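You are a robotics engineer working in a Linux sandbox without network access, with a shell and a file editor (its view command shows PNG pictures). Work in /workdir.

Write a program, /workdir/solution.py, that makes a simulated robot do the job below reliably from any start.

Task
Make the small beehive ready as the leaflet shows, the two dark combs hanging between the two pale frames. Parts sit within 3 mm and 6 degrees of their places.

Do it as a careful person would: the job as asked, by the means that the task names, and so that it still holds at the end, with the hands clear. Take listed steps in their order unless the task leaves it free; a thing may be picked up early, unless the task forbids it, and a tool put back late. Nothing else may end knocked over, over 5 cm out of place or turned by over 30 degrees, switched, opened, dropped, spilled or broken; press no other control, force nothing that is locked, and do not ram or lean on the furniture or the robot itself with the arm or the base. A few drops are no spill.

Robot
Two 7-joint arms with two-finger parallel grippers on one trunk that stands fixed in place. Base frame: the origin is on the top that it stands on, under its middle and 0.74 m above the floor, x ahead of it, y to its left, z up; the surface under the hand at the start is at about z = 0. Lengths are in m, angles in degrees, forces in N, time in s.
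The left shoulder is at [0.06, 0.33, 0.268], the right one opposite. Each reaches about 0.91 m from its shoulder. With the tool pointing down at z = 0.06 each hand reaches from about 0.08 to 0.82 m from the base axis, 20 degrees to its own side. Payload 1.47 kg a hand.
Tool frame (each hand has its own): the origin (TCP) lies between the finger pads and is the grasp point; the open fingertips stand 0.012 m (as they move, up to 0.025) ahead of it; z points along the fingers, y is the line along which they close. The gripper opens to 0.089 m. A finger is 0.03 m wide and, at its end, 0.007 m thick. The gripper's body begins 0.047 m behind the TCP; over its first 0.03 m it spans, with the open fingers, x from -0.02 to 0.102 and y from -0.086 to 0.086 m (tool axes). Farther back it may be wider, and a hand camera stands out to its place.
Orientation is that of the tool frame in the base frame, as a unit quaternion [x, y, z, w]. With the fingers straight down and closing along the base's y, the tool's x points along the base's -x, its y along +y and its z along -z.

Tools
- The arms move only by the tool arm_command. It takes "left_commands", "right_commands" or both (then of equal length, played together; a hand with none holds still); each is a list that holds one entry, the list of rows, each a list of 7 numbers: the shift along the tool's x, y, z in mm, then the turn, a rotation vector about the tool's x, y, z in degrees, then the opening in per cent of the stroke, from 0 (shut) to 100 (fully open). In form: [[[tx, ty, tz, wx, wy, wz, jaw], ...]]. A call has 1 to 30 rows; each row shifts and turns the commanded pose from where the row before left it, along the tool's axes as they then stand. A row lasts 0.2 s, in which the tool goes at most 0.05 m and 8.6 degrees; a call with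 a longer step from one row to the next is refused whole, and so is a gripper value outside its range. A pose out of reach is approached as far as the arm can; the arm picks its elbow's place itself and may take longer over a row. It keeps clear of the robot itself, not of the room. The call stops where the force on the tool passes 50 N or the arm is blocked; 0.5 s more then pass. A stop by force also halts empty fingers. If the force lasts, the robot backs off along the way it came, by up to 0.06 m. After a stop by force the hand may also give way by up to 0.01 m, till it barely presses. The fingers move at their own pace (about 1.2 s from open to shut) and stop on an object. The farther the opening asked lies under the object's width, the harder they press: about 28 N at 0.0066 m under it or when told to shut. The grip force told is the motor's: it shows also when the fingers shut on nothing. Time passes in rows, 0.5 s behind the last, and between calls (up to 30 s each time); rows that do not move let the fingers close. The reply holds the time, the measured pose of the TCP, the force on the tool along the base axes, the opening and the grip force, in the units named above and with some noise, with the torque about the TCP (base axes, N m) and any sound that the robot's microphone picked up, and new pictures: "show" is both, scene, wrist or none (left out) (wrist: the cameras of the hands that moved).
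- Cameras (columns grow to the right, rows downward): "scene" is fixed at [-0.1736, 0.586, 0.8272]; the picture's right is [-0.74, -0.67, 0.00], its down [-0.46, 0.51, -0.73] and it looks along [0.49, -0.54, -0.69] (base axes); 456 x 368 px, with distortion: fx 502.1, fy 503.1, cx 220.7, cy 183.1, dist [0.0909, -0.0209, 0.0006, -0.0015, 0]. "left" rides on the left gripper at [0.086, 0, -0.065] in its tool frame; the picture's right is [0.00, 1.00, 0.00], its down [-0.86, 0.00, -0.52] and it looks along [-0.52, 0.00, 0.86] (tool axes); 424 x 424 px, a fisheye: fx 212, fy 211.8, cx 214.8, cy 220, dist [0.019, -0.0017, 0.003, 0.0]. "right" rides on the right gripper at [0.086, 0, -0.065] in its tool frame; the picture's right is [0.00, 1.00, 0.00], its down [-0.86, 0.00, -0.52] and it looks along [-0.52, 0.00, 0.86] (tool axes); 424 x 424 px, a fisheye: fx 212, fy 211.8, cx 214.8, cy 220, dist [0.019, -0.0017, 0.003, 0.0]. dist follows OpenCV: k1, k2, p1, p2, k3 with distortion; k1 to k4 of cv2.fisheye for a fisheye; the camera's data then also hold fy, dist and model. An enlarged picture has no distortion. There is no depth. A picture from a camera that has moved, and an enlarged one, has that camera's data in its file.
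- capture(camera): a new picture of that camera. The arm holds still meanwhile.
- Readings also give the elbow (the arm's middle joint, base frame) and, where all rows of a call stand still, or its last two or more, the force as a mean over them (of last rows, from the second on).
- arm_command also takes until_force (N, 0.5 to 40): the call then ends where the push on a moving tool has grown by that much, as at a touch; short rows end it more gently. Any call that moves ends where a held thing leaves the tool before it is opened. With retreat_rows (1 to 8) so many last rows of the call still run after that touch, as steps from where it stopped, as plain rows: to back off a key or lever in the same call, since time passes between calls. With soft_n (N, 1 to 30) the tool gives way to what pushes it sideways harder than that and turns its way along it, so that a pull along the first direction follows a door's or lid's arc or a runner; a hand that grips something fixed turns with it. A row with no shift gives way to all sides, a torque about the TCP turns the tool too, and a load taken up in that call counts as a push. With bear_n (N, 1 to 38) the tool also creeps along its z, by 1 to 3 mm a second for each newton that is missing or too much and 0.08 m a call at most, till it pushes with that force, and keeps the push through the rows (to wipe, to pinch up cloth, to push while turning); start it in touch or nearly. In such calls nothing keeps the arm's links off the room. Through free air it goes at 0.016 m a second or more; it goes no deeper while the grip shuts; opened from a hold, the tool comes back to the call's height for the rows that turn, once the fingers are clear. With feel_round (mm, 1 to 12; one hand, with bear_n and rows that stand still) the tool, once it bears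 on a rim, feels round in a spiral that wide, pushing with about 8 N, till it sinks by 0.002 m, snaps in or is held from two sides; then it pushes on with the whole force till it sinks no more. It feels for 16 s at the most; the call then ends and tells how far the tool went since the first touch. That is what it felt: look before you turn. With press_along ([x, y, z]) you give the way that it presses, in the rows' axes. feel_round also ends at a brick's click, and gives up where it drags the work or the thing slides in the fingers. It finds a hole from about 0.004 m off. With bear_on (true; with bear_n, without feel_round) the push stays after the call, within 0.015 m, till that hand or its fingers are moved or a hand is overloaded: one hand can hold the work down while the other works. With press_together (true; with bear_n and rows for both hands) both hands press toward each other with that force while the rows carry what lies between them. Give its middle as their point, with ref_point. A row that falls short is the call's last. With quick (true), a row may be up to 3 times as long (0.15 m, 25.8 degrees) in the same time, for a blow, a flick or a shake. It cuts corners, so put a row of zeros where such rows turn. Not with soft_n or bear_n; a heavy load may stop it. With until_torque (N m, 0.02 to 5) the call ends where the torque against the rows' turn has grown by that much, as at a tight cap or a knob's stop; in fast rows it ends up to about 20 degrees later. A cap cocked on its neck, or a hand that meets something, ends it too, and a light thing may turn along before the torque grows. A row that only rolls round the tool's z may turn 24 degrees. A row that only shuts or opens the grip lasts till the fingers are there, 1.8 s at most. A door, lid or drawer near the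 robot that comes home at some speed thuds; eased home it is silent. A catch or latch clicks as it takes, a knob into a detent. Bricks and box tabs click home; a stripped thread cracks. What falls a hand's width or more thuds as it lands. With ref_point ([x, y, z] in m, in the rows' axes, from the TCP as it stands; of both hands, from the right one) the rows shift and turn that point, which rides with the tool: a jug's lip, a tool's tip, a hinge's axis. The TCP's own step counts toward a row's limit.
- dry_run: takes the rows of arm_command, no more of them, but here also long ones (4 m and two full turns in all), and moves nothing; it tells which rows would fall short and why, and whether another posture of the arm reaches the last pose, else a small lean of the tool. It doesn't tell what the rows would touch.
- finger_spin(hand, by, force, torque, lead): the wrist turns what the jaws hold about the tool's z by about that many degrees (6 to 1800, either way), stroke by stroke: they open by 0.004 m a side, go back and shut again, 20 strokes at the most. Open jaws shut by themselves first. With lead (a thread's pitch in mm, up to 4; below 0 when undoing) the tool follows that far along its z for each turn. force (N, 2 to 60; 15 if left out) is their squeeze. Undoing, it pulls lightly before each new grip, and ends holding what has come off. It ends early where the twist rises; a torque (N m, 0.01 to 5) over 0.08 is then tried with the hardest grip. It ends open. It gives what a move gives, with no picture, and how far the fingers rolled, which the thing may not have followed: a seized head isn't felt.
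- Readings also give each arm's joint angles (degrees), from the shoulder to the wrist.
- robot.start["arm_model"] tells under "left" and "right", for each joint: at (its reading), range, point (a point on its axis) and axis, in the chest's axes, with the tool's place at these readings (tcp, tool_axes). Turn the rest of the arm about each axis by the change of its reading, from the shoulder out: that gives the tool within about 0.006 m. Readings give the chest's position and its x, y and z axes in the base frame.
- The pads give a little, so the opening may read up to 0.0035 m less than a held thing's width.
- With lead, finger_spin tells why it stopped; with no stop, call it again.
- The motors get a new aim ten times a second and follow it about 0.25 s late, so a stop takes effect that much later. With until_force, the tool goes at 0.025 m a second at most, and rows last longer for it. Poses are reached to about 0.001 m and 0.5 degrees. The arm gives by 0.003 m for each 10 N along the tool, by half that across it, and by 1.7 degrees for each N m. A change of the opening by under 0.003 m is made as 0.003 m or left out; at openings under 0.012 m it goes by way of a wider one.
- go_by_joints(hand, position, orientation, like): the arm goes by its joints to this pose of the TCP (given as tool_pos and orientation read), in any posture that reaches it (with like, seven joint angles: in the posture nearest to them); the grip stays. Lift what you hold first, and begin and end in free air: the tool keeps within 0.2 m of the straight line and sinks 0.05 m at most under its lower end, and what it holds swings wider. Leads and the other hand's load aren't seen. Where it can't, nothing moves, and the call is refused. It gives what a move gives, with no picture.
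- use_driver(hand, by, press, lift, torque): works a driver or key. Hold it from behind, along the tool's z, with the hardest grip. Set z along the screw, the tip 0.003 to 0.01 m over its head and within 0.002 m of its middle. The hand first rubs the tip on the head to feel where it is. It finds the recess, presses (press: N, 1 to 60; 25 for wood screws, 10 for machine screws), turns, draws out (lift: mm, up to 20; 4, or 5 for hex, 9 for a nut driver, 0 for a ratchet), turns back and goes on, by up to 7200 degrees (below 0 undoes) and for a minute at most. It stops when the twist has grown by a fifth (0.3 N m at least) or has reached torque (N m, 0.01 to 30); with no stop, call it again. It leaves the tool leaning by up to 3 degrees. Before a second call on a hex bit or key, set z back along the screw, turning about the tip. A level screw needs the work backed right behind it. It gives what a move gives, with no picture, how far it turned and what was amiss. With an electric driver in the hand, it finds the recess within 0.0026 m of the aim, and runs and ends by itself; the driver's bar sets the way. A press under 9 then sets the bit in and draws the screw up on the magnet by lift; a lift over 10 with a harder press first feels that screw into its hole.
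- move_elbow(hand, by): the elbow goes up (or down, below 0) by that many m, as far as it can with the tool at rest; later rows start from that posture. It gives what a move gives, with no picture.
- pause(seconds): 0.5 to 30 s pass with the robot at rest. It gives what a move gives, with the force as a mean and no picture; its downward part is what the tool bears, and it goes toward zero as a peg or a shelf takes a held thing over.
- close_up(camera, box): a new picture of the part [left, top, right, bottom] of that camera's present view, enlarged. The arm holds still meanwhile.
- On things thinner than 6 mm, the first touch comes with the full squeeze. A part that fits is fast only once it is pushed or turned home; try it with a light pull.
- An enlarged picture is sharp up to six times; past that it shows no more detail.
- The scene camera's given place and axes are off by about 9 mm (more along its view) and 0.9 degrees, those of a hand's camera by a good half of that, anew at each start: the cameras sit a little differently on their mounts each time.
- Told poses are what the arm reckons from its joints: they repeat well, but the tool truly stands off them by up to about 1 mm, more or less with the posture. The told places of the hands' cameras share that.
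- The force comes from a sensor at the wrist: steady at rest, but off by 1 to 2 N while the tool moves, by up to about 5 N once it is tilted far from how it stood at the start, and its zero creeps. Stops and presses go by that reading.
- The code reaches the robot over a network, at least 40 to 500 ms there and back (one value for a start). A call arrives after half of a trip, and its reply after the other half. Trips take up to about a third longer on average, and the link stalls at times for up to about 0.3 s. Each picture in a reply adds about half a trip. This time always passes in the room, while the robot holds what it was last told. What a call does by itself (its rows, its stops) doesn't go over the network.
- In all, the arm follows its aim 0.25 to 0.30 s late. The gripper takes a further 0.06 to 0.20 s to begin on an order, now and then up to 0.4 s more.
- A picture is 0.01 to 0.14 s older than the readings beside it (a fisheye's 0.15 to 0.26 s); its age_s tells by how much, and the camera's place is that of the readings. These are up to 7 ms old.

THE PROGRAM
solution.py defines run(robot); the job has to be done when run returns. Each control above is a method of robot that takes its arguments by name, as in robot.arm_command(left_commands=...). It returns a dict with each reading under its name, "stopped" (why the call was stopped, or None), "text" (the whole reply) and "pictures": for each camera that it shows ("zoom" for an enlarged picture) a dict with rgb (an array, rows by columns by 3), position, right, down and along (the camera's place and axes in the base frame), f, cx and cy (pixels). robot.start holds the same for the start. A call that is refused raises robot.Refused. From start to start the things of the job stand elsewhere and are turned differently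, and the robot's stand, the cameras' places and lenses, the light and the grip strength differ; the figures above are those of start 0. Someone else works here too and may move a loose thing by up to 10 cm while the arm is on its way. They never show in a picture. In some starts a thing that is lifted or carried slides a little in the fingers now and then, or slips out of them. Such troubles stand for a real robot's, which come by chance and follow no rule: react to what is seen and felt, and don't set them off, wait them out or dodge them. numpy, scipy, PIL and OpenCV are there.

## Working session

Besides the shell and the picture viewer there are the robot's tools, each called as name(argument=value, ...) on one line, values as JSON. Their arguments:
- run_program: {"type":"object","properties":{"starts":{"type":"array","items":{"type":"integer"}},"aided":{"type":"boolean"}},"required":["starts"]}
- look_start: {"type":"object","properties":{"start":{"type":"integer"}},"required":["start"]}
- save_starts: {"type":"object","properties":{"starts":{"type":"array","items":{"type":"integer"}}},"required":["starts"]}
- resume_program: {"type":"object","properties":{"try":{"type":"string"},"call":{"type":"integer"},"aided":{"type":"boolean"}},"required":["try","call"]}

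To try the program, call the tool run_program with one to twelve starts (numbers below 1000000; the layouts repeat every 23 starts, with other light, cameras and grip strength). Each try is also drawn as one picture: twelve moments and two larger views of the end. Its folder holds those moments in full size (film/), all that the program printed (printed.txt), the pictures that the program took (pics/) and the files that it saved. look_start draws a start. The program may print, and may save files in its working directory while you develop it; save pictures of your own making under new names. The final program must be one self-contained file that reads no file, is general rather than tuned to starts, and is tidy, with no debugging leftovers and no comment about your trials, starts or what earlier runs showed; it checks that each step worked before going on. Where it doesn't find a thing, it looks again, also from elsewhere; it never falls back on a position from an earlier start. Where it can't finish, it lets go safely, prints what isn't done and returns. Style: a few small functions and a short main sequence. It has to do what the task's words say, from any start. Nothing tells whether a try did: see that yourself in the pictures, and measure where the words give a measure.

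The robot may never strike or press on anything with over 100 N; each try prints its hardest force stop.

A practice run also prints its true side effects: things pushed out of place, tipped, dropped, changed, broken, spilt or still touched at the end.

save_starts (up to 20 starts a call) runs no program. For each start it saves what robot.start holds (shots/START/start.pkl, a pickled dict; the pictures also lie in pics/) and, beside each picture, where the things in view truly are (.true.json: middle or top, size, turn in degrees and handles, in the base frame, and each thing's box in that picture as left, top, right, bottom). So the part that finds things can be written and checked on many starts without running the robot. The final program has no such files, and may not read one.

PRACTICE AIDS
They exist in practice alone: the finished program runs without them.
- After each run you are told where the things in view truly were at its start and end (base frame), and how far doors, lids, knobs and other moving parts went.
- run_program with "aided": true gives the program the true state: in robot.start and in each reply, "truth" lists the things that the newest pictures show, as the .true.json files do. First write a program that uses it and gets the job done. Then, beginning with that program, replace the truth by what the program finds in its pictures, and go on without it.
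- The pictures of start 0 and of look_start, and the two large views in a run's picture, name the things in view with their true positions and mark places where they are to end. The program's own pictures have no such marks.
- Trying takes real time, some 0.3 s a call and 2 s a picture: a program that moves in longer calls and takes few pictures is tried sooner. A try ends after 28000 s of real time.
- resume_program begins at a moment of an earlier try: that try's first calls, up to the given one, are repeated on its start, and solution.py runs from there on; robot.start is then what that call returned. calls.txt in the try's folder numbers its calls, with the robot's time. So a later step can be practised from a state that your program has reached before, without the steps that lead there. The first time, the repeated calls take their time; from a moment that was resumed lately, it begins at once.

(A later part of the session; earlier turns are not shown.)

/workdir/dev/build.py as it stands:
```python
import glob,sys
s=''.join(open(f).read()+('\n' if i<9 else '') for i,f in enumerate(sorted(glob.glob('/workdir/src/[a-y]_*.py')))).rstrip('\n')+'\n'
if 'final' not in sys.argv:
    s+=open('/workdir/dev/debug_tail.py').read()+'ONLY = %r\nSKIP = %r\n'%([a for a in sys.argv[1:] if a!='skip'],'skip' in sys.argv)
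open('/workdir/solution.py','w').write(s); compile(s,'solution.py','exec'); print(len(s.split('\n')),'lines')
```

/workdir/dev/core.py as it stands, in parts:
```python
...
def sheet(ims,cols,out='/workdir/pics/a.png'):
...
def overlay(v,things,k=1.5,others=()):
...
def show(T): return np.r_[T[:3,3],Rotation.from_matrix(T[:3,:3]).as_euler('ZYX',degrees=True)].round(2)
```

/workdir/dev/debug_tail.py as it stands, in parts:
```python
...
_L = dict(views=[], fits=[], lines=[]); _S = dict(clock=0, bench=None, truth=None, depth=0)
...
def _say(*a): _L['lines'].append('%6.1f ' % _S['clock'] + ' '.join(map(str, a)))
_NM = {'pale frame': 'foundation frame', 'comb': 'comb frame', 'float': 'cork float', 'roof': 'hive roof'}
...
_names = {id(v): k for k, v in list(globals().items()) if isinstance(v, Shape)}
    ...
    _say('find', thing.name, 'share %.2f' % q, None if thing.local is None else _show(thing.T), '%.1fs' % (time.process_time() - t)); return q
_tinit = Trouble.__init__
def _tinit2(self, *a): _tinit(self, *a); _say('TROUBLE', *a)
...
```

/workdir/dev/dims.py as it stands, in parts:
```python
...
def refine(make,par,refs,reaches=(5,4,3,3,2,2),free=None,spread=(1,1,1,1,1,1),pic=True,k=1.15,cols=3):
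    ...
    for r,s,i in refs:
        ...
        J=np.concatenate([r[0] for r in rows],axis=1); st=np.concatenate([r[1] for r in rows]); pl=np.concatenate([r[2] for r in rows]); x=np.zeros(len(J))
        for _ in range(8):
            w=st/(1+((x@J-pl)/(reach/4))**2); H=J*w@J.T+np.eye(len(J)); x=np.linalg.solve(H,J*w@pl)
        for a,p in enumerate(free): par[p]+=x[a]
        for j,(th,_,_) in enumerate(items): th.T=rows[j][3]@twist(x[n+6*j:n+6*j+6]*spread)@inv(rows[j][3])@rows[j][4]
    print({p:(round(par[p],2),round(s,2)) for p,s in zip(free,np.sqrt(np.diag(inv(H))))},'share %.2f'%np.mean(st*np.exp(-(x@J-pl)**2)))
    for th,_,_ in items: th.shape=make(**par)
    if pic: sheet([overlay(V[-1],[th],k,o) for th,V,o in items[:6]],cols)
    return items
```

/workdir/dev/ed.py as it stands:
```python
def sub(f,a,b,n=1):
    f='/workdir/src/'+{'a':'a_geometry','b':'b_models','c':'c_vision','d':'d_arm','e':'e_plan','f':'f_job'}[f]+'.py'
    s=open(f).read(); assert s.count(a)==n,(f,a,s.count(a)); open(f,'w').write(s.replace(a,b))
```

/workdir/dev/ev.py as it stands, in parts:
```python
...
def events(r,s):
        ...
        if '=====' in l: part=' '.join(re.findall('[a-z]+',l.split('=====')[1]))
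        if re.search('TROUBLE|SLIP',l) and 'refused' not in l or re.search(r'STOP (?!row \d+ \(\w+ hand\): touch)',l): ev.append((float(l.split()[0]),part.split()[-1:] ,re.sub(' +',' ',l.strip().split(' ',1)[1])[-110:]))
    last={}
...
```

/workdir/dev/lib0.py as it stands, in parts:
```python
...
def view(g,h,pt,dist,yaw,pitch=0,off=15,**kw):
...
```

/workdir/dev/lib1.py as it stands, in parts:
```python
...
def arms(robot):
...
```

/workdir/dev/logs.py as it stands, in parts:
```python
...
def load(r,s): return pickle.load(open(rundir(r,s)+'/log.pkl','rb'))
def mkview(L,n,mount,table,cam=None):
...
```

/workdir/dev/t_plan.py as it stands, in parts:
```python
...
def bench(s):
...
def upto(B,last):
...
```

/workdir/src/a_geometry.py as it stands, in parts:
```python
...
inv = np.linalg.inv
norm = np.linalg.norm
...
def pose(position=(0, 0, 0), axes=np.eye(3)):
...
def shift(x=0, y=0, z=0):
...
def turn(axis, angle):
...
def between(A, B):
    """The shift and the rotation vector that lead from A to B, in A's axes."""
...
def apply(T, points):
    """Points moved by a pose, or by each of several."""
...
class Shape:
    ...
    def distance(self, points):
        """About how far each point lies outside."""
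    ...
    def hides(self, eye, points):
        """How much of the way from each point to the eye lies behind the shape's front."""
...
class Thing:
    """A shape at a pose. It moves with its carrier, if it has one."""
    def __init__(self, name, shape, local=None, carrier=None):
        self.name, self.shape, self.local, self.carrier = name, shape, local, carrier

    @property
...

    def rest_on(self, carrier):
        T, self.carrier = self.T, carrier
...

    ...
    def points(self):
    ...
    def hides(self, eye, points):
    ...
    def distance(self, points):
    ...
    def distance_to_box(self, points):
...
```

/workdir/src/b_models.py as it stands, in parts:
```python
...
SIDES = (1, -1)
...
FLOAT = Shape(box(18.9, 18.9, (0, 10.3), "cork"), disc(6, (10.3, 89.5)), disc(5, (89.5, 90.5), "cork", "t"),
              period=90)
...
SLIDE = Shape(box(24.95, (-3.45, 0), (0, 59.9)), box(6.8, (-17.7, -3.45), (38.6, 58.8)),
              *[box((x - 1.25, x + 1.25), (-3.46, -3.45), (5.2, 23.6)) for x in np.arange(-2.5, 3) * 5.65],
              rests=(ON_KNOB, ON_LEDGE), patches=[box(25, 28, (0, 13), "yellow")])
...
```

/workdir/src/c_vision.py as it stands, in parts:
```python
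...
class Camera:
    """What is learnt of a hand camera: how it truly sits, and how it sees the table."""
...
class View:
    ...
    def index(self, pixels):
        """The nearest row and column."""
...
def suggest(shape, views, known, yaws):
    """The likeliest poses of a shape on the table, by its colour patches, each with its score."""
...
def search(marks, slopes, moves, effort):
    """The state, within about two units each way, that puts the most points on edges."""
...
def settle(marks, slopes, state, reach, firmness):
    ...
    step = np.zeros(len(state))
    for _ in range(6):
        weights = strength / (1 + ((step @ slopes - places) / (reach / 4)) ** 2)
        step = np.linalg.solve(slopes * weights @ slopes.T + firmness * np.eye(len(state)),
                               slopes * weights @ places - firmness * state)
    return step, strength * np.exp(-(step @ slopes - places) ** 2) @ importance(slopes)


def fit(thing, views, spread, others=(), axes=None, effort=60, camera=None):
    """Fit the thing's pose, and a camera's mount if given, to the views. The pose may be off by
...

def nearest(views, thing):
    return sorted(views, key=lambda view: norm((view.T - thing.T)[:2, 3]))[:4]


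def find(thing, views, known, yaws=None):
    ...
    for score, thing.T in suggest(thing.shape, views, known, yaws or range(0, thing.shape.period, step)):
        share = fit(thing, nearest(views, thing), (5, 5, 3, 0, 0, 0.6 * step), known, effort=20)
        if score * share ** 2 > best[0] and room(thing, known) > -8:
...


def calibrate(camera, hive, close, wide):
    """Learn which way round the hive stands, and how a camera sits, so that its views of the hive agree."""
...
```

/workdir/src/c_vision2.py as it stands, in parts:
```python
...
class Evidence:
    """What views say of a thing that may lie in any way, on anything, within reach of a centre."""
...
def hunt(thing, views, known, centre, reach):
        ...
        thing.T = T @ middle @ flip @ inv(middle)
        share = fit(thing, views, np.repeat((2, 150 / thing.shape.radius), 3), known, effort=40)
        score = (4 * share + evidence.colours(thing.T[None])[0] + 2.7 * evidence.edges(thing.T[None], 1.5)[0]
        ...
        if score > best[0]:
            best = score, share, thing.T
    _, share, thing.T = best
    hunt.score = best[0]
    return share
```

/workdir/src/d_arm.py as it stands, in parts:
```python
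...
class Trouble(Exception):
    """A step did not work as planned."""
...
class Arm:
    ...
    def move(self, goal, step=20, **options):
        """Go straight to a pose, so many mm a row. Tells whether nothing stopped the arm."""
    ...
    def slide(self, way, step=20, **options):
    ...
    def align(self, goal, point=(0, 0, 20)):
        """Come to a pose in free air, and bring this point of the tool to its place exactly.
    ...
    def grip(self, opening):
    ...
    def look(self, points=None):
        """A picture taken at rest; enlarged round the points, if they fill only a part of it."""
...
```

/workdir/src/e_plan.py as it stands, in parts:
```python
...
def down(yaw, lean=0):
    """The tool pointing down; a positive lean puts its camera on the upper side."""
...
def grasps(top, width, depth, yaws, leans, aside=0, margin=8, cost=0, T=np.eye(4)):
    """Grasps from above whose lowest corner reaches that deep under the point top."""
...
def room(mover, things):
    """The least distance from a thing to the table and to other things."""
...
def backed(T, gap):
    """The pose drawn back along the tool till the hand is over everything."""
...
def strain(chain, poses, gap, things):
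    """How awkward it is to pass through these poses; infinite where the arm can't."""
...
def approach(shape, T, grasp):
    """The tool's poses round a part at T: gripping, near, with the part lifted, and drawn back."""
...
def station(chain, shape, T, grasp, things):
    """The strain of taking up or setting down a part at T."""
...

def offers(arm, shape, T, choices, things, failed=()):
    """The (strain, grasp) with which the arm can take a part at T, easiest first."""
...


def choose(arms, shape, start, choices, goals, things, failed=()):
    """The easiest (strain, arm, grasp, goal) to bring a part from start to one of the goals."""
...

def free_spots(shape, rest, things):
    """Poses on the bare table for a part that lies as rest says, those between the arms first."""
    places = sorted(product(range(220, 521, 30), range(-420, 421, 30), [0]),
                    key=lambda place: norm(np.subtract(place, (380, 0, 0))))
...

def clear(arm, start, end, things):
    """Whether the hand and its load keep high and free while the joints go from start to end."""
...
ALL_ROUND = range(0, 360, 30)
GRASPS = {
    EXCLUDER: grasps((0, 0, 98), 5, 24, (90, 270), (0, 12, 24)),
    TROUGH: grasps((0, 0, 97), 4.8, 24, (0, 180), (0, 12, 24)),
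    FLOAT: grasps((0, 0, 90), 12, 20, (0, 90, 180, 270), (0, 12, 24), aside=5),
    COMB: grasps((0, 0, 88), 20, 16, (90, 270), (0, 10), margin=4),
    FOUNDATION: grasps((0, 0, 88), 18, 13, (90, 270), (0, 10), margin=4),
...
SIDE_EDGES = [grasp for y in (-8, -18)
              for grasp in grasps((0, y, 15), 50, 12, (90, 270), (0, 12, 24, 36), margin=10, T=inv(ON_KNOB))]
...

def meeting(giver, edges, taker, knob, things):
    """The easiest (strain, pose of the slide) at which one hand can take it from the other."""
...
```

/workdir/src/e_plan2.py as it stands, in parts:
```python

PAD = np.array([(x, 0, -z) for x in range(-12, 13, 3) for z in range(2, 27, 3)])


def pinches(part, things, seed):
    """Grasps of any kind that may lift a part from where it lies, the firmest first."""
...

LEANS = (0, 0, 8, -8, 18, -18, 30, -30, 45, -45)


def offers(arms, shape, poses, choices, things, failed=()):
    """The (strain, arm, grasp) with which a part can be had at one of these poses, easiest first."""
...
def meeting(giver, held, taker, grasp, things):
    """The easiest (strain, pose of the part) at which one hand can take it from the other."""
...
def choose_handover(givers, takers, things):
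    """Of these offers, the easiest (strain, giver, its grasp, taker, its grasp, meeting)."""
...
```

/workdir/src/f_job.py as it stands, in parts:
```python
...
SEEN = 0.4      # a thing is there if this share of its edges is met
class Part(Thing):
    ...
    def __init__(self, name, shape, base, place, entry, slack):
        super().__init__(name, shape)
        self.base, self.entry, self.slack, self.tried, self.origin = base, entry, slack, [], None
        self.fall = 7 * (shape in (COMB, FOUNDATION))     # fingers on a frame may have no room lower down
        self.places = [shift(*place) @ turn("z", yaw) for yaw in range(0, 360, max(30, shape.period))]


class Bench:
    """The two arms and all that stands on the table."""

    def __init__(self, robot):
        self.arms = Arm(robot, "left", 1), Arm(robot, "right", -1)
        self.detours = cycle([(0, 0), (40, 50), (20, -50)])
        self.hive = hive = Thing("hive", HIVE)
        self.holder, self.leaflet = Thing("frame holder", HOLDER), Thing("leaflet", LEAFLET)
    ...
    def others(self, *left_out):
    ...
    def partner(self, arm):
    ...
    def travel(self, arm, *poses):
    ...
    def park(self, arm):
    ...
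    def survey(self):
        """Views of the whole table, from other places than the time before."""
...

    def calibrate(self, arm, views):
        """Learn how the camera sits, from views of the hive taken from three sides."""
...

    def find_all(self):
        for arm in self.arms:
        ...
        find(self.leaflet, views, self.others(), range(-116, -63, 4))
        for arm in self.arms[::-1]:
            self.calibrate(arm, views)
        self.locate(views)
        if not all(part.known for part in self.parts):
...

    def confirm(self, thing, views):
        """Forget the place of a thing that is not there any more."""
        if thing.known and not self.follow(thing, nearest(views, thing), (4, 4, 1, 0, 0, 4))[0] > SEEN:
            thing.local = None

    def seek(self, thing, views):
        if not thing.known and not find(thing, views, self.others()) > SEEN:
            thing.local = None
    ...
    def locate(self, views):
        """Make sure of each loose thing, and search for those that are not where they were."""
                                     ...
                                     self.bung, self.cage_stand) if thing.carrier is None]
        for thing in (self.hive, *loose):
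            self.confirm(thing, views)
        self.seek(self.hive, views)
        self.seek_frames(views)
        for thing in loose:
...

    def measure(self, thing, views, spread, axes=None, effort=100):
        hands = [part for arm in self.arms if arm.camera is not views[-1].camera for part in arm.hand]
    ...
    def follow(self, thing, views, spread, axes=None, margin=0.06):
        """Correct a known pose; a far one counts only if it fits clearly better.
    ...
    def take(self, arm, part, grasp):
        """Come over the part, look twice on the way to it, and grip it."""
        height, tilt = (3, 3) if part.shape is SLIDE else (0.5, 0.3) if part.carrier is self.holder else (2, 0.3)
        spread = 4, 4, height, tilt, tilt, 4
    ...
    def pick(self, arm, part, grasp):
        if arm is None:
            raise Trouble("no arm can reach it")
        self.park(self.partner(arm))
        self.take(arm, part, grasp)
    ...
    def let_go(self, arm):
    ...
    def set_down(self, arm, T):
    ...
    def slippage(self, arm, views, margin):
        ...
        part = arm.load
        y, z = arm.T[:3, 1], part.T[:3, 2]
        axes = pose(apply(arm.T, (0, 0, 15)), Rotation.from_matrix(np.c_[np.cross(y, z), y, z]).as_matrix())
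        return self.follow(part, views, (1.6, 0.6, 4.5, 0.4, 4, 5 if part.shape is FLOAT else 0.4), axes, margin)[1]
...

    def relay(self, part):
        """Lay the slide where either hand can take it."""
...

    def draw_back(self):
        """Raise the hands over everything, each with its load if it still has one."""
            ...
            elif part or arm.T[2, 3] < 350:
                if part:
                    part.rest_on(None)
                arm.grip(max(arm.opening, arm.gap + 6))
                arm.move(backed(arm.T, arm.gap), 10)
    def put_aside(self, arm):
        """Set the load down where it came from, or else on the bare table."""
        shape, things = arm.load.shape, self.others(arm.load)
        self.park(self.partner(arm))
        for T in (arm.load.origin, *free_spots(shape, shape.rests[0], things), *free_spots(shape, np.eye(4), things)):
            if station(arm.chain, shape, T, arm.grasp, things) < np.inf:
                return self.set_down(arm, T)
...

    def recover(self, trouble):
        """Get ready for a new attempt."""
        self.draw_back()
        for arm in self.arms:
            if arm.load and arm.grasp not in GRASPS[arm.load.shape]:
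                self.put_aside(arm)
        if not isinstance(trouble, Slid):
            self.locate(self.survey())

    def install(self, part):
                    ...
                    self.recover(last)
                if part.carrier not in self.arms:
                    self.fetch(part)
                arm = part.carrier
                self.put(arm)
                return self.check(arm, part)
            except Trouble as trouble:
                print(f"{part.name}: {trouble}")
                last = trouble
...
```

View /workdir/pics/a.png

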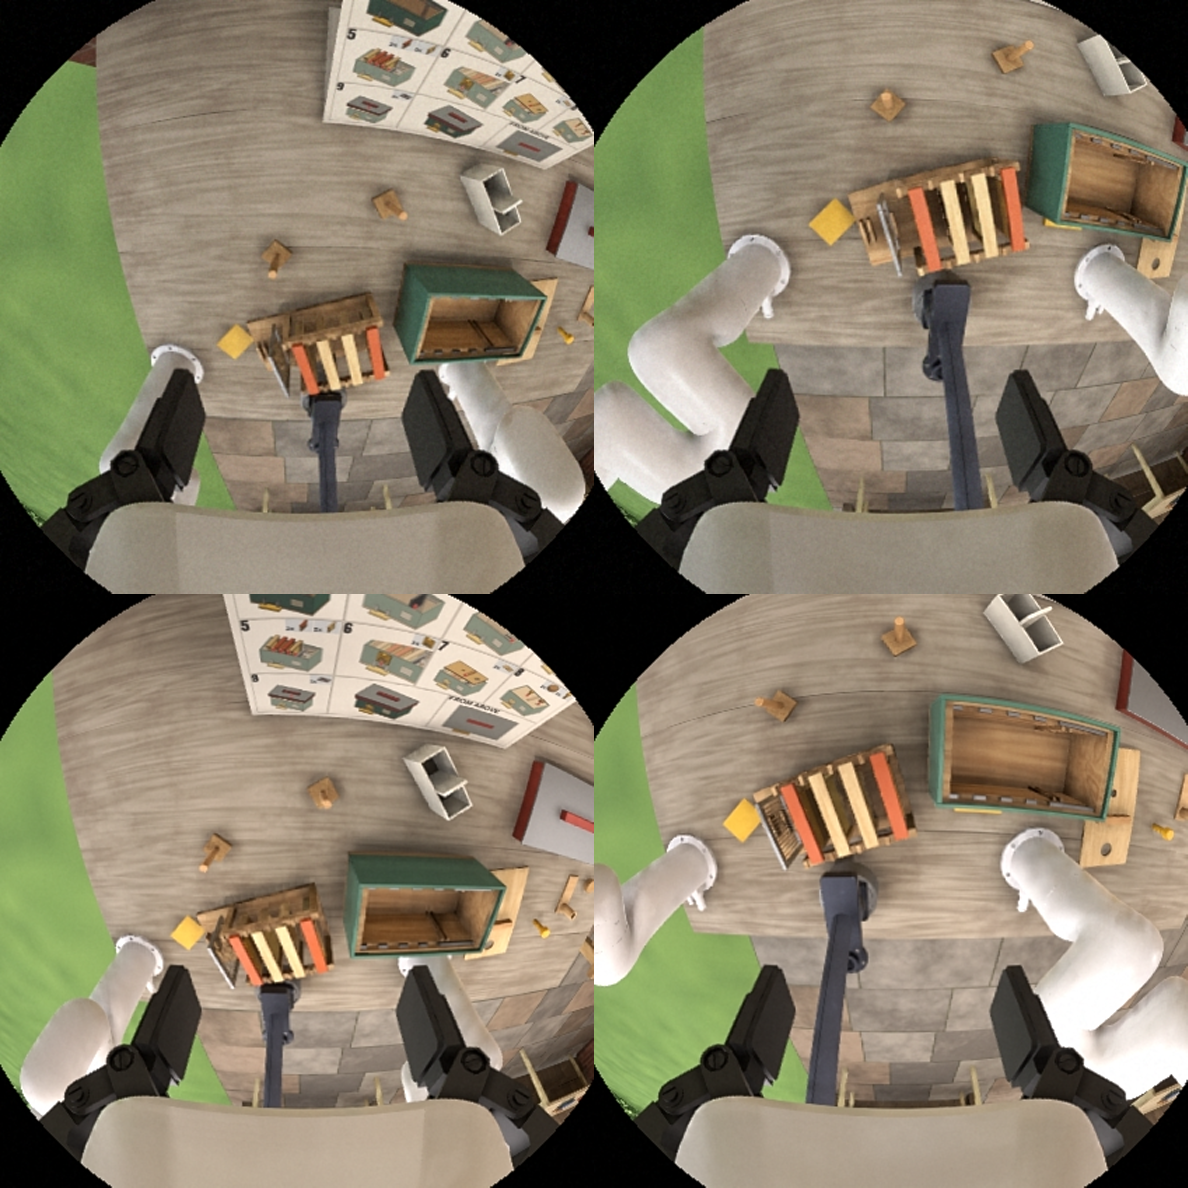

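```bash
cd /workdir/dev; cat > t_f63.py <<'E'
from logs import *
L=load(29,63); f=L['fits'][[i for i,f in enumerate(L['fits']) if f['name']=='queen excluder'][0]]
cams={}
for g in L['fits'][:40]:
    for n,m,t in zip(g['views'],g['mounts'],g['tables']):
        c=Camera(); c.mount,c.table=m,t; cams[L['views'][n]['arm']]=c
print({k:(between(np.eye(4),c.mount),c.table) for k,c in cams.items()})
V=[mkview(L,n,None,None,cams[L['views'][n]['arm']]) for n in range(2,12)]
O=[Thing(n,globals()[s],T) for n,s,T in f['others'] if s and n not in('float','feed bung','cage stand')]
th=Thing('float',FLOAT)
for sc,T in suggest(FLOAT,V,O,range(0,90,18)):
    th.T=T; q=fit(th,nearest(V,th),(5,5,3,0,0,10),O,effort=20); print('%.2f'%sc,show(T),show(th.T),'%.2f'%q,room(th,O))
print(_ for _ in [])
for l in L['lines'][:60]:
    if 'hive' in l or 'swing' in l or 'TROUBLE' in l: print(l[:200])
E
python3 t_f63.py
```

```text
{'right': (array([  1.08,  -4.51, -10.22,  -0.36,  -0.17,  -0.02]), array([165., 147., 127.])), 'left': (array([ 2.36, -2.07,  2.09, -0.52,  0.1 , -0.32]), array([161., 147., 127.]))}
0.24 [ 264. -774.    0.    0.    0.    0.] [ 269.01 -774.86   -0.65    1.86    0.      0.  ] 0.27 -0.646202081553291
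0.24 [312.  87.   0.  54.   0.   0.] [307.7   88.51 -10.11  50.22   0.     0.  ] 0.54 -10.107621075214418
0.23 [408. -84.   0.  36.   0.   0.] [410.03 -84.67  -3.23  29.94   0.     0.  ] 0.46 -3.232006360251468
0.21 [ 201. -675.    0.   18.    0.    0.] [ 204.48 -689.18   -0.56   24.88    0.      0.  ] 0.34 -0.5583537953005901
0.21 [168. 123.   0.  72.   0.   0.] [163.95 107.99  -3.11  68.27   0.     0.  ] 0.45 -5.665654750591473
0.20 [ 261. -753.    0.   18.    0.    0.] [ 257.58 -755.82   -2.89    8.88    0.      0.  ] 0.19 -2.8881236416019647
<generator object <genexpr> at 0x7f7ed603d480>
  50.9 find hive share 0.64 [ 234.7 -253.    -5.9  -90.     0.     0. ] 2.6s
  75.1 fit#0* hive [12] share 0.73 d [ 4.1  7.1 -6.8 -0.1  0.  -0. ] at [ 238.8 -246.    -6.8  -90.    -0.1   -0. ] 
  75.1 fit#1* hive [13] share 0.77 d [-1.4 -3.4 -6.3 -0.1 -0.1 -0.1] at [ 233.4 -256.6   -6.3  -90.    -0.1    0.1] 
  75.1 fit#2* hive [14] share 0.77 d [10.3 -6.3 -7.   0.2 -0.1  0. ] at [ 245.  -259.1   -7.   -89.9    0.2    0.1] 
  75.1 fit#3* hive [12] share 0.59 d [ 4.2  7.1 -6.9 -0.1 -0.   0. ] at [ 238.9 -246.    -6.9   90.1    0.1   -0. ] 
  75.1 fit#4* hive [13] share 0.65 d [-1.4 -3.4 -6.2 -0.1 -0.2 -0.1] at [ 233.6 -256.6   -6.3   90.     0.1   -0.2] 
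  75.1 fit#5* hive [14] share 0.64 d [10.2 -6.3 -6.9  0.3 -0.1  0. ] at [ 245.  -259.1   -7.    90.1   -0.3   -0.1] 
  75.1 fit#6 hive [12, 13, 14, 7, 8, 9, 10, 11] share 0.72 d [ 0.1  0.1  0.   0.   0.  -0.1] at [ 240.6 -253.2    0.   -90.1    0.     0. ] [  1.1  -4.5 -10.2  -0.4  -0.2  -0. ]
  82.4 fit#7 hive [2, 3, 4, 5, 6] share 0.50 d [-0.3  1.   0.   0.   0.   0.3] at [ 240.3 -252.1    0.   -89.8    0.     0. ] [ 2.4 -2.1  2.1 -0.5  0.1 -0.3]
  82.4 fit#8* hive [11, 9, 10, 6] share 0.64 d [ 0.5 -0.7  0.   0.   0.  -0.2] at [ 240.8 -252.9    0.   -90.     0.     0. ] 
  82.4 fit#9 hive [11, 9, 10, 6] share 0.64 d [ 0. -0.  0.  0.  0. -0.] at [ 240.8 -252.9    0.   -90.     0.     0. ] 
  82.4 fit#10* hive [11, 9, 10, 6] share 0.64 d [ 0.5 -0.8  0.   0.   0.  -0.2] at [ 240.8 -252.9    0.   -90.     0.     0. ] 
  82.4 fit#11 hive [11, 9, 10, 6] share 0.64 d [ 0. -0.  0.  0.  0.  0.] at [ 240.8 -252.9    0.   -90.     0.     0. ] 
```

```bash
cd /workdir/dev; cat >> t_f63.py <<'E'
tr={(t['name'],tuple(t['centre'])):t for v in L['views'][:14] for t in v['truth'] or []}
F=[Thing('float',FLOAT,shift(t['centre'][0]*1000,t['centre'][1]*1000,0)@turn('z',t['yaw'])) for t in tr.values() if t['name']=='cork float']
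print([show(f.T) for f in F])
ims=[overlay(V[i],[F[0],F[1],*[o for o in O if o.name in('hive','frame holder')]],3)[150:900,250:1250] for i in (3,4,8,9)]
sheet([cv2.resize(i,None,fx=.75,fy=.75,interpolation=cv2.INTER_AREA) for i in ims],2)
E
python3 t_f63.py | tail -1
```

```text
[array([ 410.,  -85.,    0., -148.,    0.,    0.]), array([319.,  93.,   0.,  50.,   0.,   0.])]
```

View /workdir/pics/a.png

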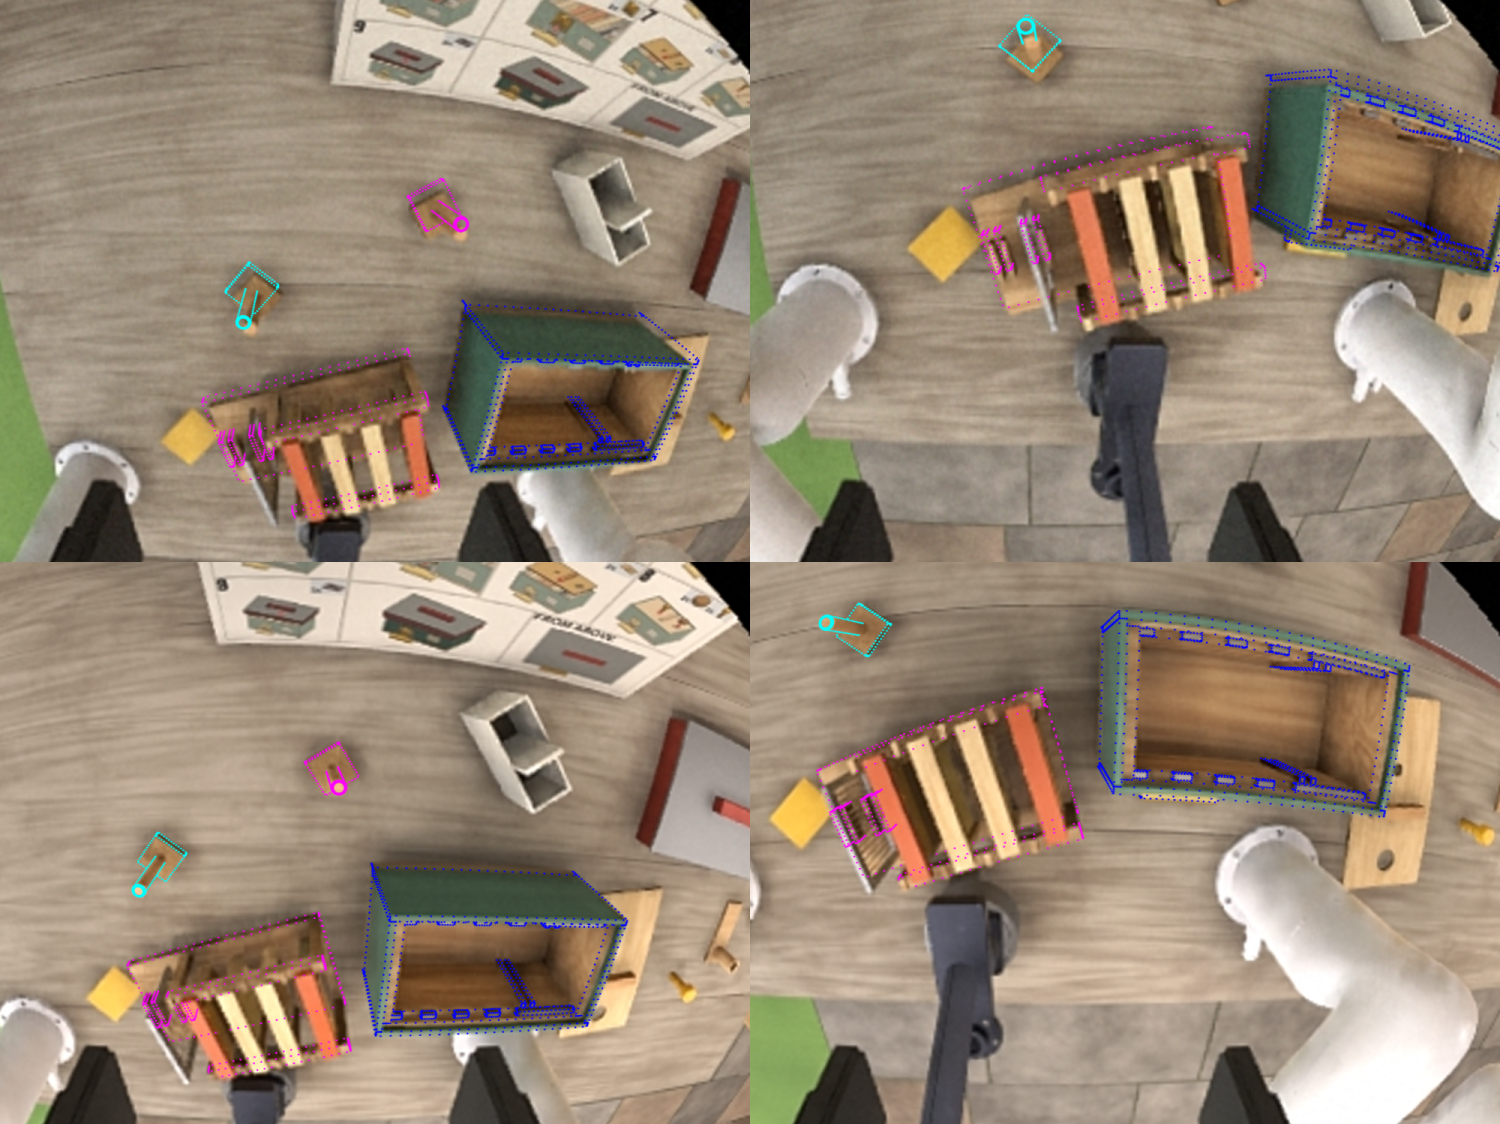

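```bash
cd /workdir/src; cat c_vision2.py >> c_vision.py; rm c_vision2.py; python3 - <<'E'
s=open('e_plan.py').read(); n=open('e_plan2.py').read()
def cut(s,a,b):
    i=s.index(a); j=s.index(b,i) if b else len(s); return s[:i]+s[j:]
s=cut(s,'def offers(arm, shape','def choose(arms')
s=cut(s,'def meeting(giver, edges',None).rstrip('\n')+'\n'
n=n.replace('LEANS = (0, 0, 8, -8, 18, -18, 30, -30, 45, -45)\n\n\n','')
n=n.replace("\n\nPAD = np.array([(x, 0, -z) for x in range(-12, 13, 3) for z in range(2, 27, 3)])\n","PAD = np.array([(x, 0, -z) for x in range(-12, 13, 3) for z in range(2, 27, 3)])\nLEANS = 0, 0, 8, -8, 18, -18, 30, -30, 45, -45\n")
open('e_plan.py','w').write(s+n)
E
rm e_plan2.py; cd ../dev; cat > /tmp/e.py <<'E'
from ed import sub
sub('c','''    hunt.score = best[0]
''','')
sub('a','''    def rest_on(self, carrier):''','''    def forget(self):
        self.local = self.carrier = None

    def rest_on(self, carrier):''')
sub('e','''def free_spots(shape, rest, things):
    """Poses on the bare table for a part that lies as rest says, those between the arms first."""
''','''def free_spots(shape, T, things):
    """Poses on the bare table for a part that is tilted as in T, those between the arms first."""
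    rest = shift(*-apply(T, shape.middle)[:2], -apply(T, shape.points)[:, 2].min()) @ T
''')
sub('e','''def clear(arm, start''','''def draws(part, things):
    """The poses, on ways along the table that are free, at which a part would have most room."""
    def free(way):
        least = min(room(part, things), 0) - 1
        return all(room(Thing("", part.shape, pose(way * k) @ part.T), things) > least for k in np.linspace(0.1, 1, 10))

    ways = [length * turn("z", yaw)[:3, 0] for yaw in range(0, 360, 15) for length in (60, 100)]
    ways.sort(key=lambda way: -min(thing.distance_to_box([part.middle + way])[0] for thing in things))
    return [pose(way) @ part.T for way in islice(filter(free, ways), 6) if 80 < (part.middle + way)[0] < 600]


def clear(arm, start''')
sub('f','''        self.base, self.entry, self.slack, self.tried, self.origin = base, entry, slack, [], None
''','''        self.base, self.entry, self.slack, self.tried, self.origin = base, entry, slack, [], None
        self.askew, self.last_seen = shape is SLIDE, None
''')
sub('f','''max(30, shape.period))]
''','''max(30, shape.period))]

    @property
    def goals(self):
        return [shift(z=self.fall) @ self.base.T @ place for place in self.places]

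    def seated(self):
        return self.known and self.base.known and any(
            self.shape.distance(apply(inv(self.base.T @ place), self.points)).max() < 2.2 for place in self.places)
''')
s=open('/workdir/src/f_job.py').read()
def between(a,b): i=s.index(a); return s[i:s.index(b,i)]
sub('f',between('    def calibrate(self, arm, views):','    def find_all('),'''    def circle(self, arm, points):
        """Close views of these points from three sides, from as near as the arm can come."""
        self.park(self.partner(arm))
        middle, views = points.mean(0)[:2], []
        bearing = np.degrees(np.arctan2(*(middle - arm.chain.shoulder[:2])[::-1]))
        for yaw, height in ((80, 280), (180, 240), (280, 280)):
            for place in np.linspace(middle, (380, 250 * arm.side), 6)[:4]:
                goal = shift(*place, height) @ down(bearing + yaw) @ shift(x=15)
                if strain(arm.chain, [goal], arm.gap, self.others()) < np.inf:
                    with suppress(Trouble):
                        self.travel(arm, goal)
                        views.append(arm.look(points))
                        break
        return views

    def by_distance(self, place):
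        return sorted(self.arms, key=lambda arm: norm(place - arm.chain.shoulder))

''')
sub('f','''        for arm in self.arms[::-1]:
            self.calibrate(arm, views)
''','''        for arm in self.by_distance(self.hive.middle)[::-1]:
            calibrate(arm.camera, self.hive, self.circle(arm, self.hive.points),
                      [view for view in views if view.camera is arm.camera])
''')
sub('f',between('    def confirm(self','    def seek(self'),'''    def confirm(self, thing, views):
        """Forget the place of a thing that is not there any more."""
        if thing.known and not self.follow(thing, nearest(views, thing.middle), (4, 4, 1, 0, 0, 4))[0] > SEEN:
            thing.last_seen = thing.middle
            thing.forget()

''')
sub('c','''def nearest(views, thing):
    return sorted(views, key=lambda view: norm((view.T - thing.T)[:2, 3]))[:4]''','''def nearest(views, place, count=4):
    return sorted(views, key=lambda view: norm(view.T[:2, 3] - place[:2]))[:count]''')
sub('c','nearest(views, thing), (5','nearest(views, thing.middle), (5')
sub('f','''        for thing in (self.hive, *loose):
            self.confirm(thing, views)
        self.seek(self.hive, views)
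''','''        before = self.hive.T
        for thing in (self.hive, *loose):
            self.confirm(thing, views)
        self.seek(self.hive, views)
        if not self.hive.known:     # a part may cover it
            self.hive.T = before
''')
sub('f','''    def measure(self, thing''','''    def inspect(self, part, place):
        """Look closely for a part that may lie in any way near a place. Gives the share of its edges met."""
        corners = place + (part.shape.radius + 20) * np.array(list(product(SIDES, repeat=3)))
        views, part.askew = [], True
        for arm in self.by_distance(place):
            if len(views) < 2:
                views += self.circle(arm, corners)
        part.forget()
        return hunt(part, views, self.others(), place, part.shape.radius + 40) if views else 0

    def whereabouts(self, part, views):
        """The places where a part may be, the likeliest first."""
        found, last = part.known and part.middle, part.last_seen
        if part.known and (last is None or norm((found - last)[:2]) < 130):
            yield found
        if last is not None:
            part.forget()
            hunt(part, nearest(views, last, 5), self.others(), last * (1, 1, 0.3), 230)
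            if part.known:
                yield part.middle
            yield np.r_[last[:2], min(last[2], 100)]
            if found is not False:
                yield found

    def track_down(self, part, places):
        """Find a part at one of these places."""
        best = SEEN + 0.05, None
        for place in places:
            best = max(best, (self.inspect(part, place), part.T), key=lambda option: option[0])
            if best[0] > SEEN + 0.2:
                break
        part.forget()
        part.T = best[1]

    def measure(self, thing''')
sub('f','''(3, 3) if part.shape is SLIDE else''','''(3, 3) if part.askew else''')
sub('f','''        if arm is None:
            raise Trouble("no arm can reach it")
''','')
sub('f','''        y, z = arm.T[:3, 1], part.T[:3, 2]
''','''        y, z = arm.T[:3, 1], (0, 0, 1)
''')
sub('f',between('    def relay(self, part):','    def draw_back('),'''    def hand_over(self, part, giver, held, taker, grasp, T):
        """Take a part as it lies, and pass it at T to the hand that can put it in its place."""
        self.pick(giver, part, held)
        self.slippage(giver, [giver.look(part.points)], 0.13)
        self.travel(giver, T @ inv(part.local) @ shift(z=-80), T @ inv(part.local))
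        part.askew = True
        self.take(taker, part, grasp)
        self.let_go(giver)
        self.park(giver)

    def relay(self, part, holds):
        """Lay a part where either hand can take it. Tells whether there is a way to."""
        shape, things = part.shape, self.others(part)
        spots = (T for T in free_spots(shape, part.T, things) if all(
            any(station(arm.chain, shape, T, hold, things) < np.inf for hold in holds) for arm in self.arms))
        _, arm, hold, spot = choose(self.arms, shape, part.T, holds, list(islice(spots, 8)), things, part.tried)
        if arm:
            self.pick(arm, part, hold)
            self.set_down(arm, spot)
        return bool(arm)

    def drag(self, part):
        """Draw a part out of a tight spot under the tips of the shut fingers."""
        things, sky = self.others(part), part.middle + (0, 0, 200)
        top = part.middle + (0, 0, 200 * part.hides(sky, [part.middle])[0])
        touches = grasps(top, 0, 0, ALL_ROUND, (24, 40), aside=15, T=inv(part.T))
        _, arm, touch, goal = choose(self.arms, part.shape, part.T, touches, draws(part, things), things)
        if arm is None:
            raise Trouble("no arm can reach it")
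        self.park(self.partner(arm))
        arm.grip(0)
        self.travel(arm, *approach(part.shape, part.T, touch))
        arm.align(shift(z=12) @ part.T @ touch.T)
        if not arm.slide((0, 0, -22), 2, until_force=3):
            arm.slide((goal - part.T)[:3, 3], 5, bear_n=5, press_along=(-arm.T[2, :3]).tolist())
            part.T = goal
        arm.slide((0, 0, 12), 4)
        arm.move(backed(arm.T, arm.gap))
        arm.grip(89)

    def fetch(self, part):
        """Get the part into a hand that can put it in its place."""
        for _ in range(4):
            if not (part.known and part.base.known):
                raise Trouble("it is not to be seen")
            shape, things = part.shape, self.others(part)
            _, arm, grasp, _ = choose(self.arms, shape, part.T, GRASPS[shape], part.goals, things, part.tried)
            if arm:
                return self.pick(arm, part, grasp)
            holds = SIDE_EDGES * (shape is SLIDE) + pinches(part, things, len(part.tried))
            givers = offers(self.arms, shape, [part.T], holds, things, part.tried)
            takers = offers(self.arms, shape, part.goals, GRASPS[shape], things, part.tried)
            cost, *plan = choose_handover(givers, takers, things)
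            if cost < np.inf:
                return self.hand_over(part, *plan)
            if not (givers and self.relay(part, holds)):
                self.drag(part)
            self.track_down(part, [part.middle])
        raise Trouble("no arm can take it")

''')
sub('f','''                if part:
                    part.rest_on(None)
''','''                if part and part.carrier is arm:
                    part.last_seen = part.middle
                    part.forget()
''')
sub('f','''        shape, things = arm.load.shape, self.others(arm.load)
        self.park(self.partner(arm))
        for T in (arm.load.origin, *free_spots(shape, shape.rests[0], things), *free_spots(shape, np.eye(4), things)):
''','''        shape, origin, things = arm.load.shape, arm.load.origin, self.others(arm.load)
        self.park(self.partner(arm))
        for T in (origin, *free_spots(shape, origin, things), *free_spots(shape, arm.load.T, things)):
''')
sub('f','''    def recover(self, trouble):''','''    def recover(self, part, trouble):''')
sub('f','''        if not isinstance(trouble, Slid):
            self.locate(self.survey())
''','''        if part.carrier not in self.arms:
            views = self.survey()
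            self.locate(views)
            self.track_down(part, self.whereabouts(part, views))
        elif not isinstance(trouble, Slid):
            self.locate(self.survey())
''')
sub('f','''        for _ in range(6):
            try:
                if last:
                    self.recover(last)
''','''        for _ in range(8):
            try:
                if last:
                    self.recover(part, last)
                if part.carrier is None and part.seated():
                    return part.rest_on(part.base)
''')
E
PYTHONPATH=. python3 /tmp/e.py && python3 - <<'E'
s=open('/workdir/dev/debug_tail.py').read()
s=s.replace("_tinit = Trouble.__init__","""_hunt = hunt
def hunt(thing, views, known, centre, reach):
    _S['depth'] += 1; t = time.process_time()
    try: q = _hunt(thing, views, known, centre, reach)
    finally: _S['depth'] -= 1
    tr = [x for v in views for x in _L['views'][v.n]['truth'] or [] if x['name'] == _NM.get(thing.name, thing.name)]
    x = min(tr, key=lambda x: norm(np.multiply(x['centre'], 1000) - centre)) if tr else None
    _say('hunt fit#%d' % len(_L['fits']), thing.name, [v.n for v in views], 'near', centre.round(), 'share %.2f' % q, thing.known and (thing.middle.round(), 'tilt %.0f' % np.degrees(np.arccos(thing.T[2, 2]))), 'true', x and (x['centre'], x['tilt']))
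    _L['fits'].append(dict(name=thing.name, shape=_names[id(thing.shape)], T=thing.T, views=[v.n for v in views], centre=centre, reach=reach, share=q,
        mounts=[v.camera.mount for v in views], tables=[v.camera.table for v in views], others=[(o.name, _names.get(id(o.shape)), o.T) for o in known]))
    return q
def _trace(name):
    f = getattr(Bench, name)
    def g(self, *a):
        _say('--', name, *['%s(w%.0f c%.0f)' % ('grasp' if x in GRASPS[a[1].shape if name == 'pick' else a[0].shape] else 'side' if x in SIDE_EDGES else 'pinch', x.width, x.cost) if isinstance(x, Grasp) else getattr(x, 'name', '') for x in a]); return f(self, *a)
    setattr(Bench, name, g)
for _n in ('hand_over', 'relay', 'drag', 'pick', 'put_aside'): _trace(_n)
_tinit = Trouble.__init__""")
open('/workdir/dev/debug_tail.py','w').write(s)
s=open('/workdir/dev/ev.py').read()
s=s.replace("re.search('TROUBLE|SLIP',l)","re.search('TROUBLE|SLIP|hunt|-- (hand|relay|drag|put_a)|pick.*pinch',l)").replace("[-110:]","[-150:]")
open('/workdir/dev/ev.py','w').write(s)
E
grep -n "MAKESHIFTS" /workdir/src/*.py; python3 build.py slide
```

```text
/workdir/src/e_plan.py:179:MAKESHIFTS = [*[grasp for skew in (-30, -15, 15, 30) for grasp in grasps(
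1774 lines
```

```bash
cd /workdir/dev; cat > /tmp/e.py <<'E'
from ed import sub
s=open('/workdir/src/f_job.py').read()
def between(a,b): i=s.index(a); return s[i:s.index(b,i)]
sub('a','''    def forget(self):
        self.local = self.carrier = None
''','''    def lose(self):
        self.last_seen, self.local, self.carrier = self.middle, None, None
''')
sub('a','''self.carrier = name, shape, local, carrier
''','''self.carrier, self.last_seen = name, shape, local, carrier, None
''')
sub('f','self.askew, self.last_seen = shape is SLIDE, None','self.askew = shape is SLIDE')
sub('f','''            thing.last_seen = thing.middle
            thing.forget()
''','''            thing.lose()
''')
sub('f','''                    part.last_seen = part.middle
                    part.forget()
''','''                    part.lose()
''')
sub('f',between('    def inspect(self','    def measure(self'),'''    def whereabouts(self, part, views):
        """The places where a part may be, those near to where it was last seen first."""
        places, last = [part.middle] if part.known else [], part.last_seen
        if last is None:
            return places
        _, T = hunt(part.shape, nearest(views, last, 5), self.others(part), last * (1, 1, 0.3), 230)
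        places += [apply(T, part.shape.middle), np.minimum(last, (np.inf, np.inf, 90))]
        return sorted(places, key=lambda place: norm((place - last)[:2]) > 200)

    def track_down(self, part, places):
        """Look closely at these places, till a part is found lying there in any way."""
        part.local, part.carrier, part.askew, best = None, None, True, SEEN + 0.05
        for place in places:
            corners, views = place + (part.shape.radius + 20) * np.array(list(product(SIDES, repeat=3))), []
            for arm in self.by_distance(place):
                if len(views) < 2:
                    views += self.circle(arm, corners)
            share, T = hunt(part.shape, views, self.others(part), place, part.shape.radius + 40) if views else (0, None)
            if share > best:
                best, part.T = share, T
            if best > SEEN + 0.2:
                break

''')
sub('f','''        """Get ready for a new attempt."""
        self.draw_back()
''','''        """Get ready for a new attempt."""
        if part.known:
            part.last_seen = part.middle
        self.draw_back()
''')
sub('c','''def hunt(thing, views, known, centre, reach):
    """Look for a thing that may lie in any way, on anything. Gives the share of its edges met."""
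    evidence, middle = Evidence(thing.shape, views, known, centre, reach), pose(thing.shape.middle)
    best = -np.inf, 0, None
''','''def hunt(shape, views, known, centre, reach):
    """Look for a shape that may lie in any way, on anything. Gives the share of its edges met, and its pose."""
    evidence, thing, middle = Evidence(shape, views, known, centre, reach), Thing("", shape), pose(shape.middle)
    best = -np.inf, 0, pose(centre)
''')
sub('c','150 / thing.shape.radius','150 / shape.radius')
sub('c','''            best = score, share, thing.T
    _, share, thing.T = best
    return share
''','''            best = score, share, thing.T
    return best[1:]
''')
s=open('/workdir/dev/debug_tail.py').read()
s=s.replace("def hunt(thing, views, known, centre, reach):","def hunt(shape, views, known, centre, reach):").replace("try: q = _hunt(thing, views, known, centre, reach)","try: q, T = _hunt(shape, views, known, centre, reach); thing = Thing(_S['part'], shape, T)")
s=s.replace("""for o in known]))
    return q
""","""for o in known]))
    return q, T
""")
open('/workdir/dev/debug_tail.py','w').write(s)
E
PYTHONPATH=. python3 /tmp/e.py; cat > t_dr.py <<'E'
from t_plan import *
for s in [4,6,7,15,17,20,21,22][int(sys.argv[1])::2]:
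    B=bench(s); upto(B,B.slide); part=B.slide; t0=time.time()
    things, sky = B.others(part), part.middle + (0, 0, 200)
    top = part.middle + (0, 0, 200 * part.hides(sky, np.array([part.middle]))[0])
    touches = grasps(top, 0, 0, ALL_ROUND, (24, 40), aside=15, T=inv(part.T))
    D=draws(part, things)
    c, arm, touch, goal = choose(B.arms, part.shape, part.T, touches, D, things)
    print('%02d'%s,part.middle.round(),top.round(),apply(inv(part.T),top),len(D),c,arm and (arm.name,(goal-part.T)[:3,3].round(),touch.cost),'%.0fs'%(time.time()-t0))
E
./two t_dr.py
```

```text
04 [368. 374.   5.] [368. 374.   5.] [ 0.   -8.85 29.95] 6 57.11091588800369 ('left', array([42., 42.,  0.]), np.float64(36.0)) 1s
06 [183. 403.   5.] [183. 403.   5.] [ 0.   -8.85 29.95] 6 92.14145971829532 ('left', array([  0., 100.,   0.]), 40) 1s
07 [174. 472.   5.] [174. 472.   5.] [ 0.   -8.85 29.95] 5 88.80502216654055 ('left', array([-50.,  87.,   0.]), 40) 1s
15 [217. 322.   5.] [217. 322.   5.] [-0.   -8.85 29.95] 6 68.14300797349995 ('left', array([71., 71.,  0.]), np.float64(36.0)) 1s
17 [137. 183.   5.] [137. 183.   5.] [-0.   -8.85 29.95] 6 72.78076717510903 ('right', array([97., 26.,  0.]), np.float64(36.0)) 2s
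20 [229. 199.   8.] [229. 199.   8.] [ 0.   -8.85 29.95] 6 inf None 0s
21 [510. 545.   5.] [510. 545.   5.] [ 0.   -8.85 29.95] 6 45.11091588800349 ('left', array([16., 58.,  0.]), 24) 1s
22 [185. 267.   5.] [185. 267.   5.] [ 0.   -8.85 29.95] 6 109.32395630070657 ('left', array([  -0., -100.,    0.]), 40) 1s
```

```bash
cd /workdir/dev; cat > /tmp/e.py <<'E'
from ed import sub
sub('f','''part.middle + (0, 0, 200)
        top = part.middle + (0, 0, 200 * part.hides(sky, [part.middle])[0])''','''part.middle + (1, 1, 200)
        top = part.middle + (0, 0, 200 * part.hides(sky, part.middle[None])[0])''')
E
PYTHONPATH=. python3 /tmp/e.py; sed -i 's/(0, 0, 200)$/(1, 1, 200)/' t_dr.py; ./two t_dr.py; python3 build.py slide
```

```text
04 [368. 374.   5.] [368. 374.  14.] [ 0.   -0.22 32.92] 6 36.0 ('left', array([42., 42.,  0.]), np.float64(36.0)) 1s
06 [183. 403.   5.] [183. 403.  14.] [ 0.   -0.2  32.93] 6 78.56725370908718 ('left', array([  0., 100.,   0.]), 40) 1s
07 [174. 472.   5.] [174. 472.  14.] [ 0.   -0.19 32.93] 5 65.53062135752003 ('left', array([-50.,  87.,   0.]), 40) 1s
15 [217. 322.   5.] [217. 322.  14.] [-0.   -0.22 32.92] 6 46.859301726721384 ('left', array([71., 71.,  0.]), np.float64(36.0)) 1s
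17 [137. 183.   5.] [137. 183.  14.] [-0.   -0.2  32.93] 6 51.03403079981003 ('left', array([97., 26.,  0.]), np.float64(36.0)) 1s
20 [229. 199.   8.] [229. 199.  17.] [ 0.   -0.2  30.25] 6 65.67326335693384 ('left', array([-16.,  58.,   0.]), 24) 1s
21 [510. 545.   5.] [510. 545.  14.] [ 0.   -0.18 32.94] 6 24.0 ('left', array([16., 58.,  0.]), 24) 0s
22 [185. 267.   5.] [185. 267.  14.] [ 0.   -0.19 32.93] 6 79.77601389967123 ('left', array([-16., -58.,   0.]), 40) 1s
1762 lines
```

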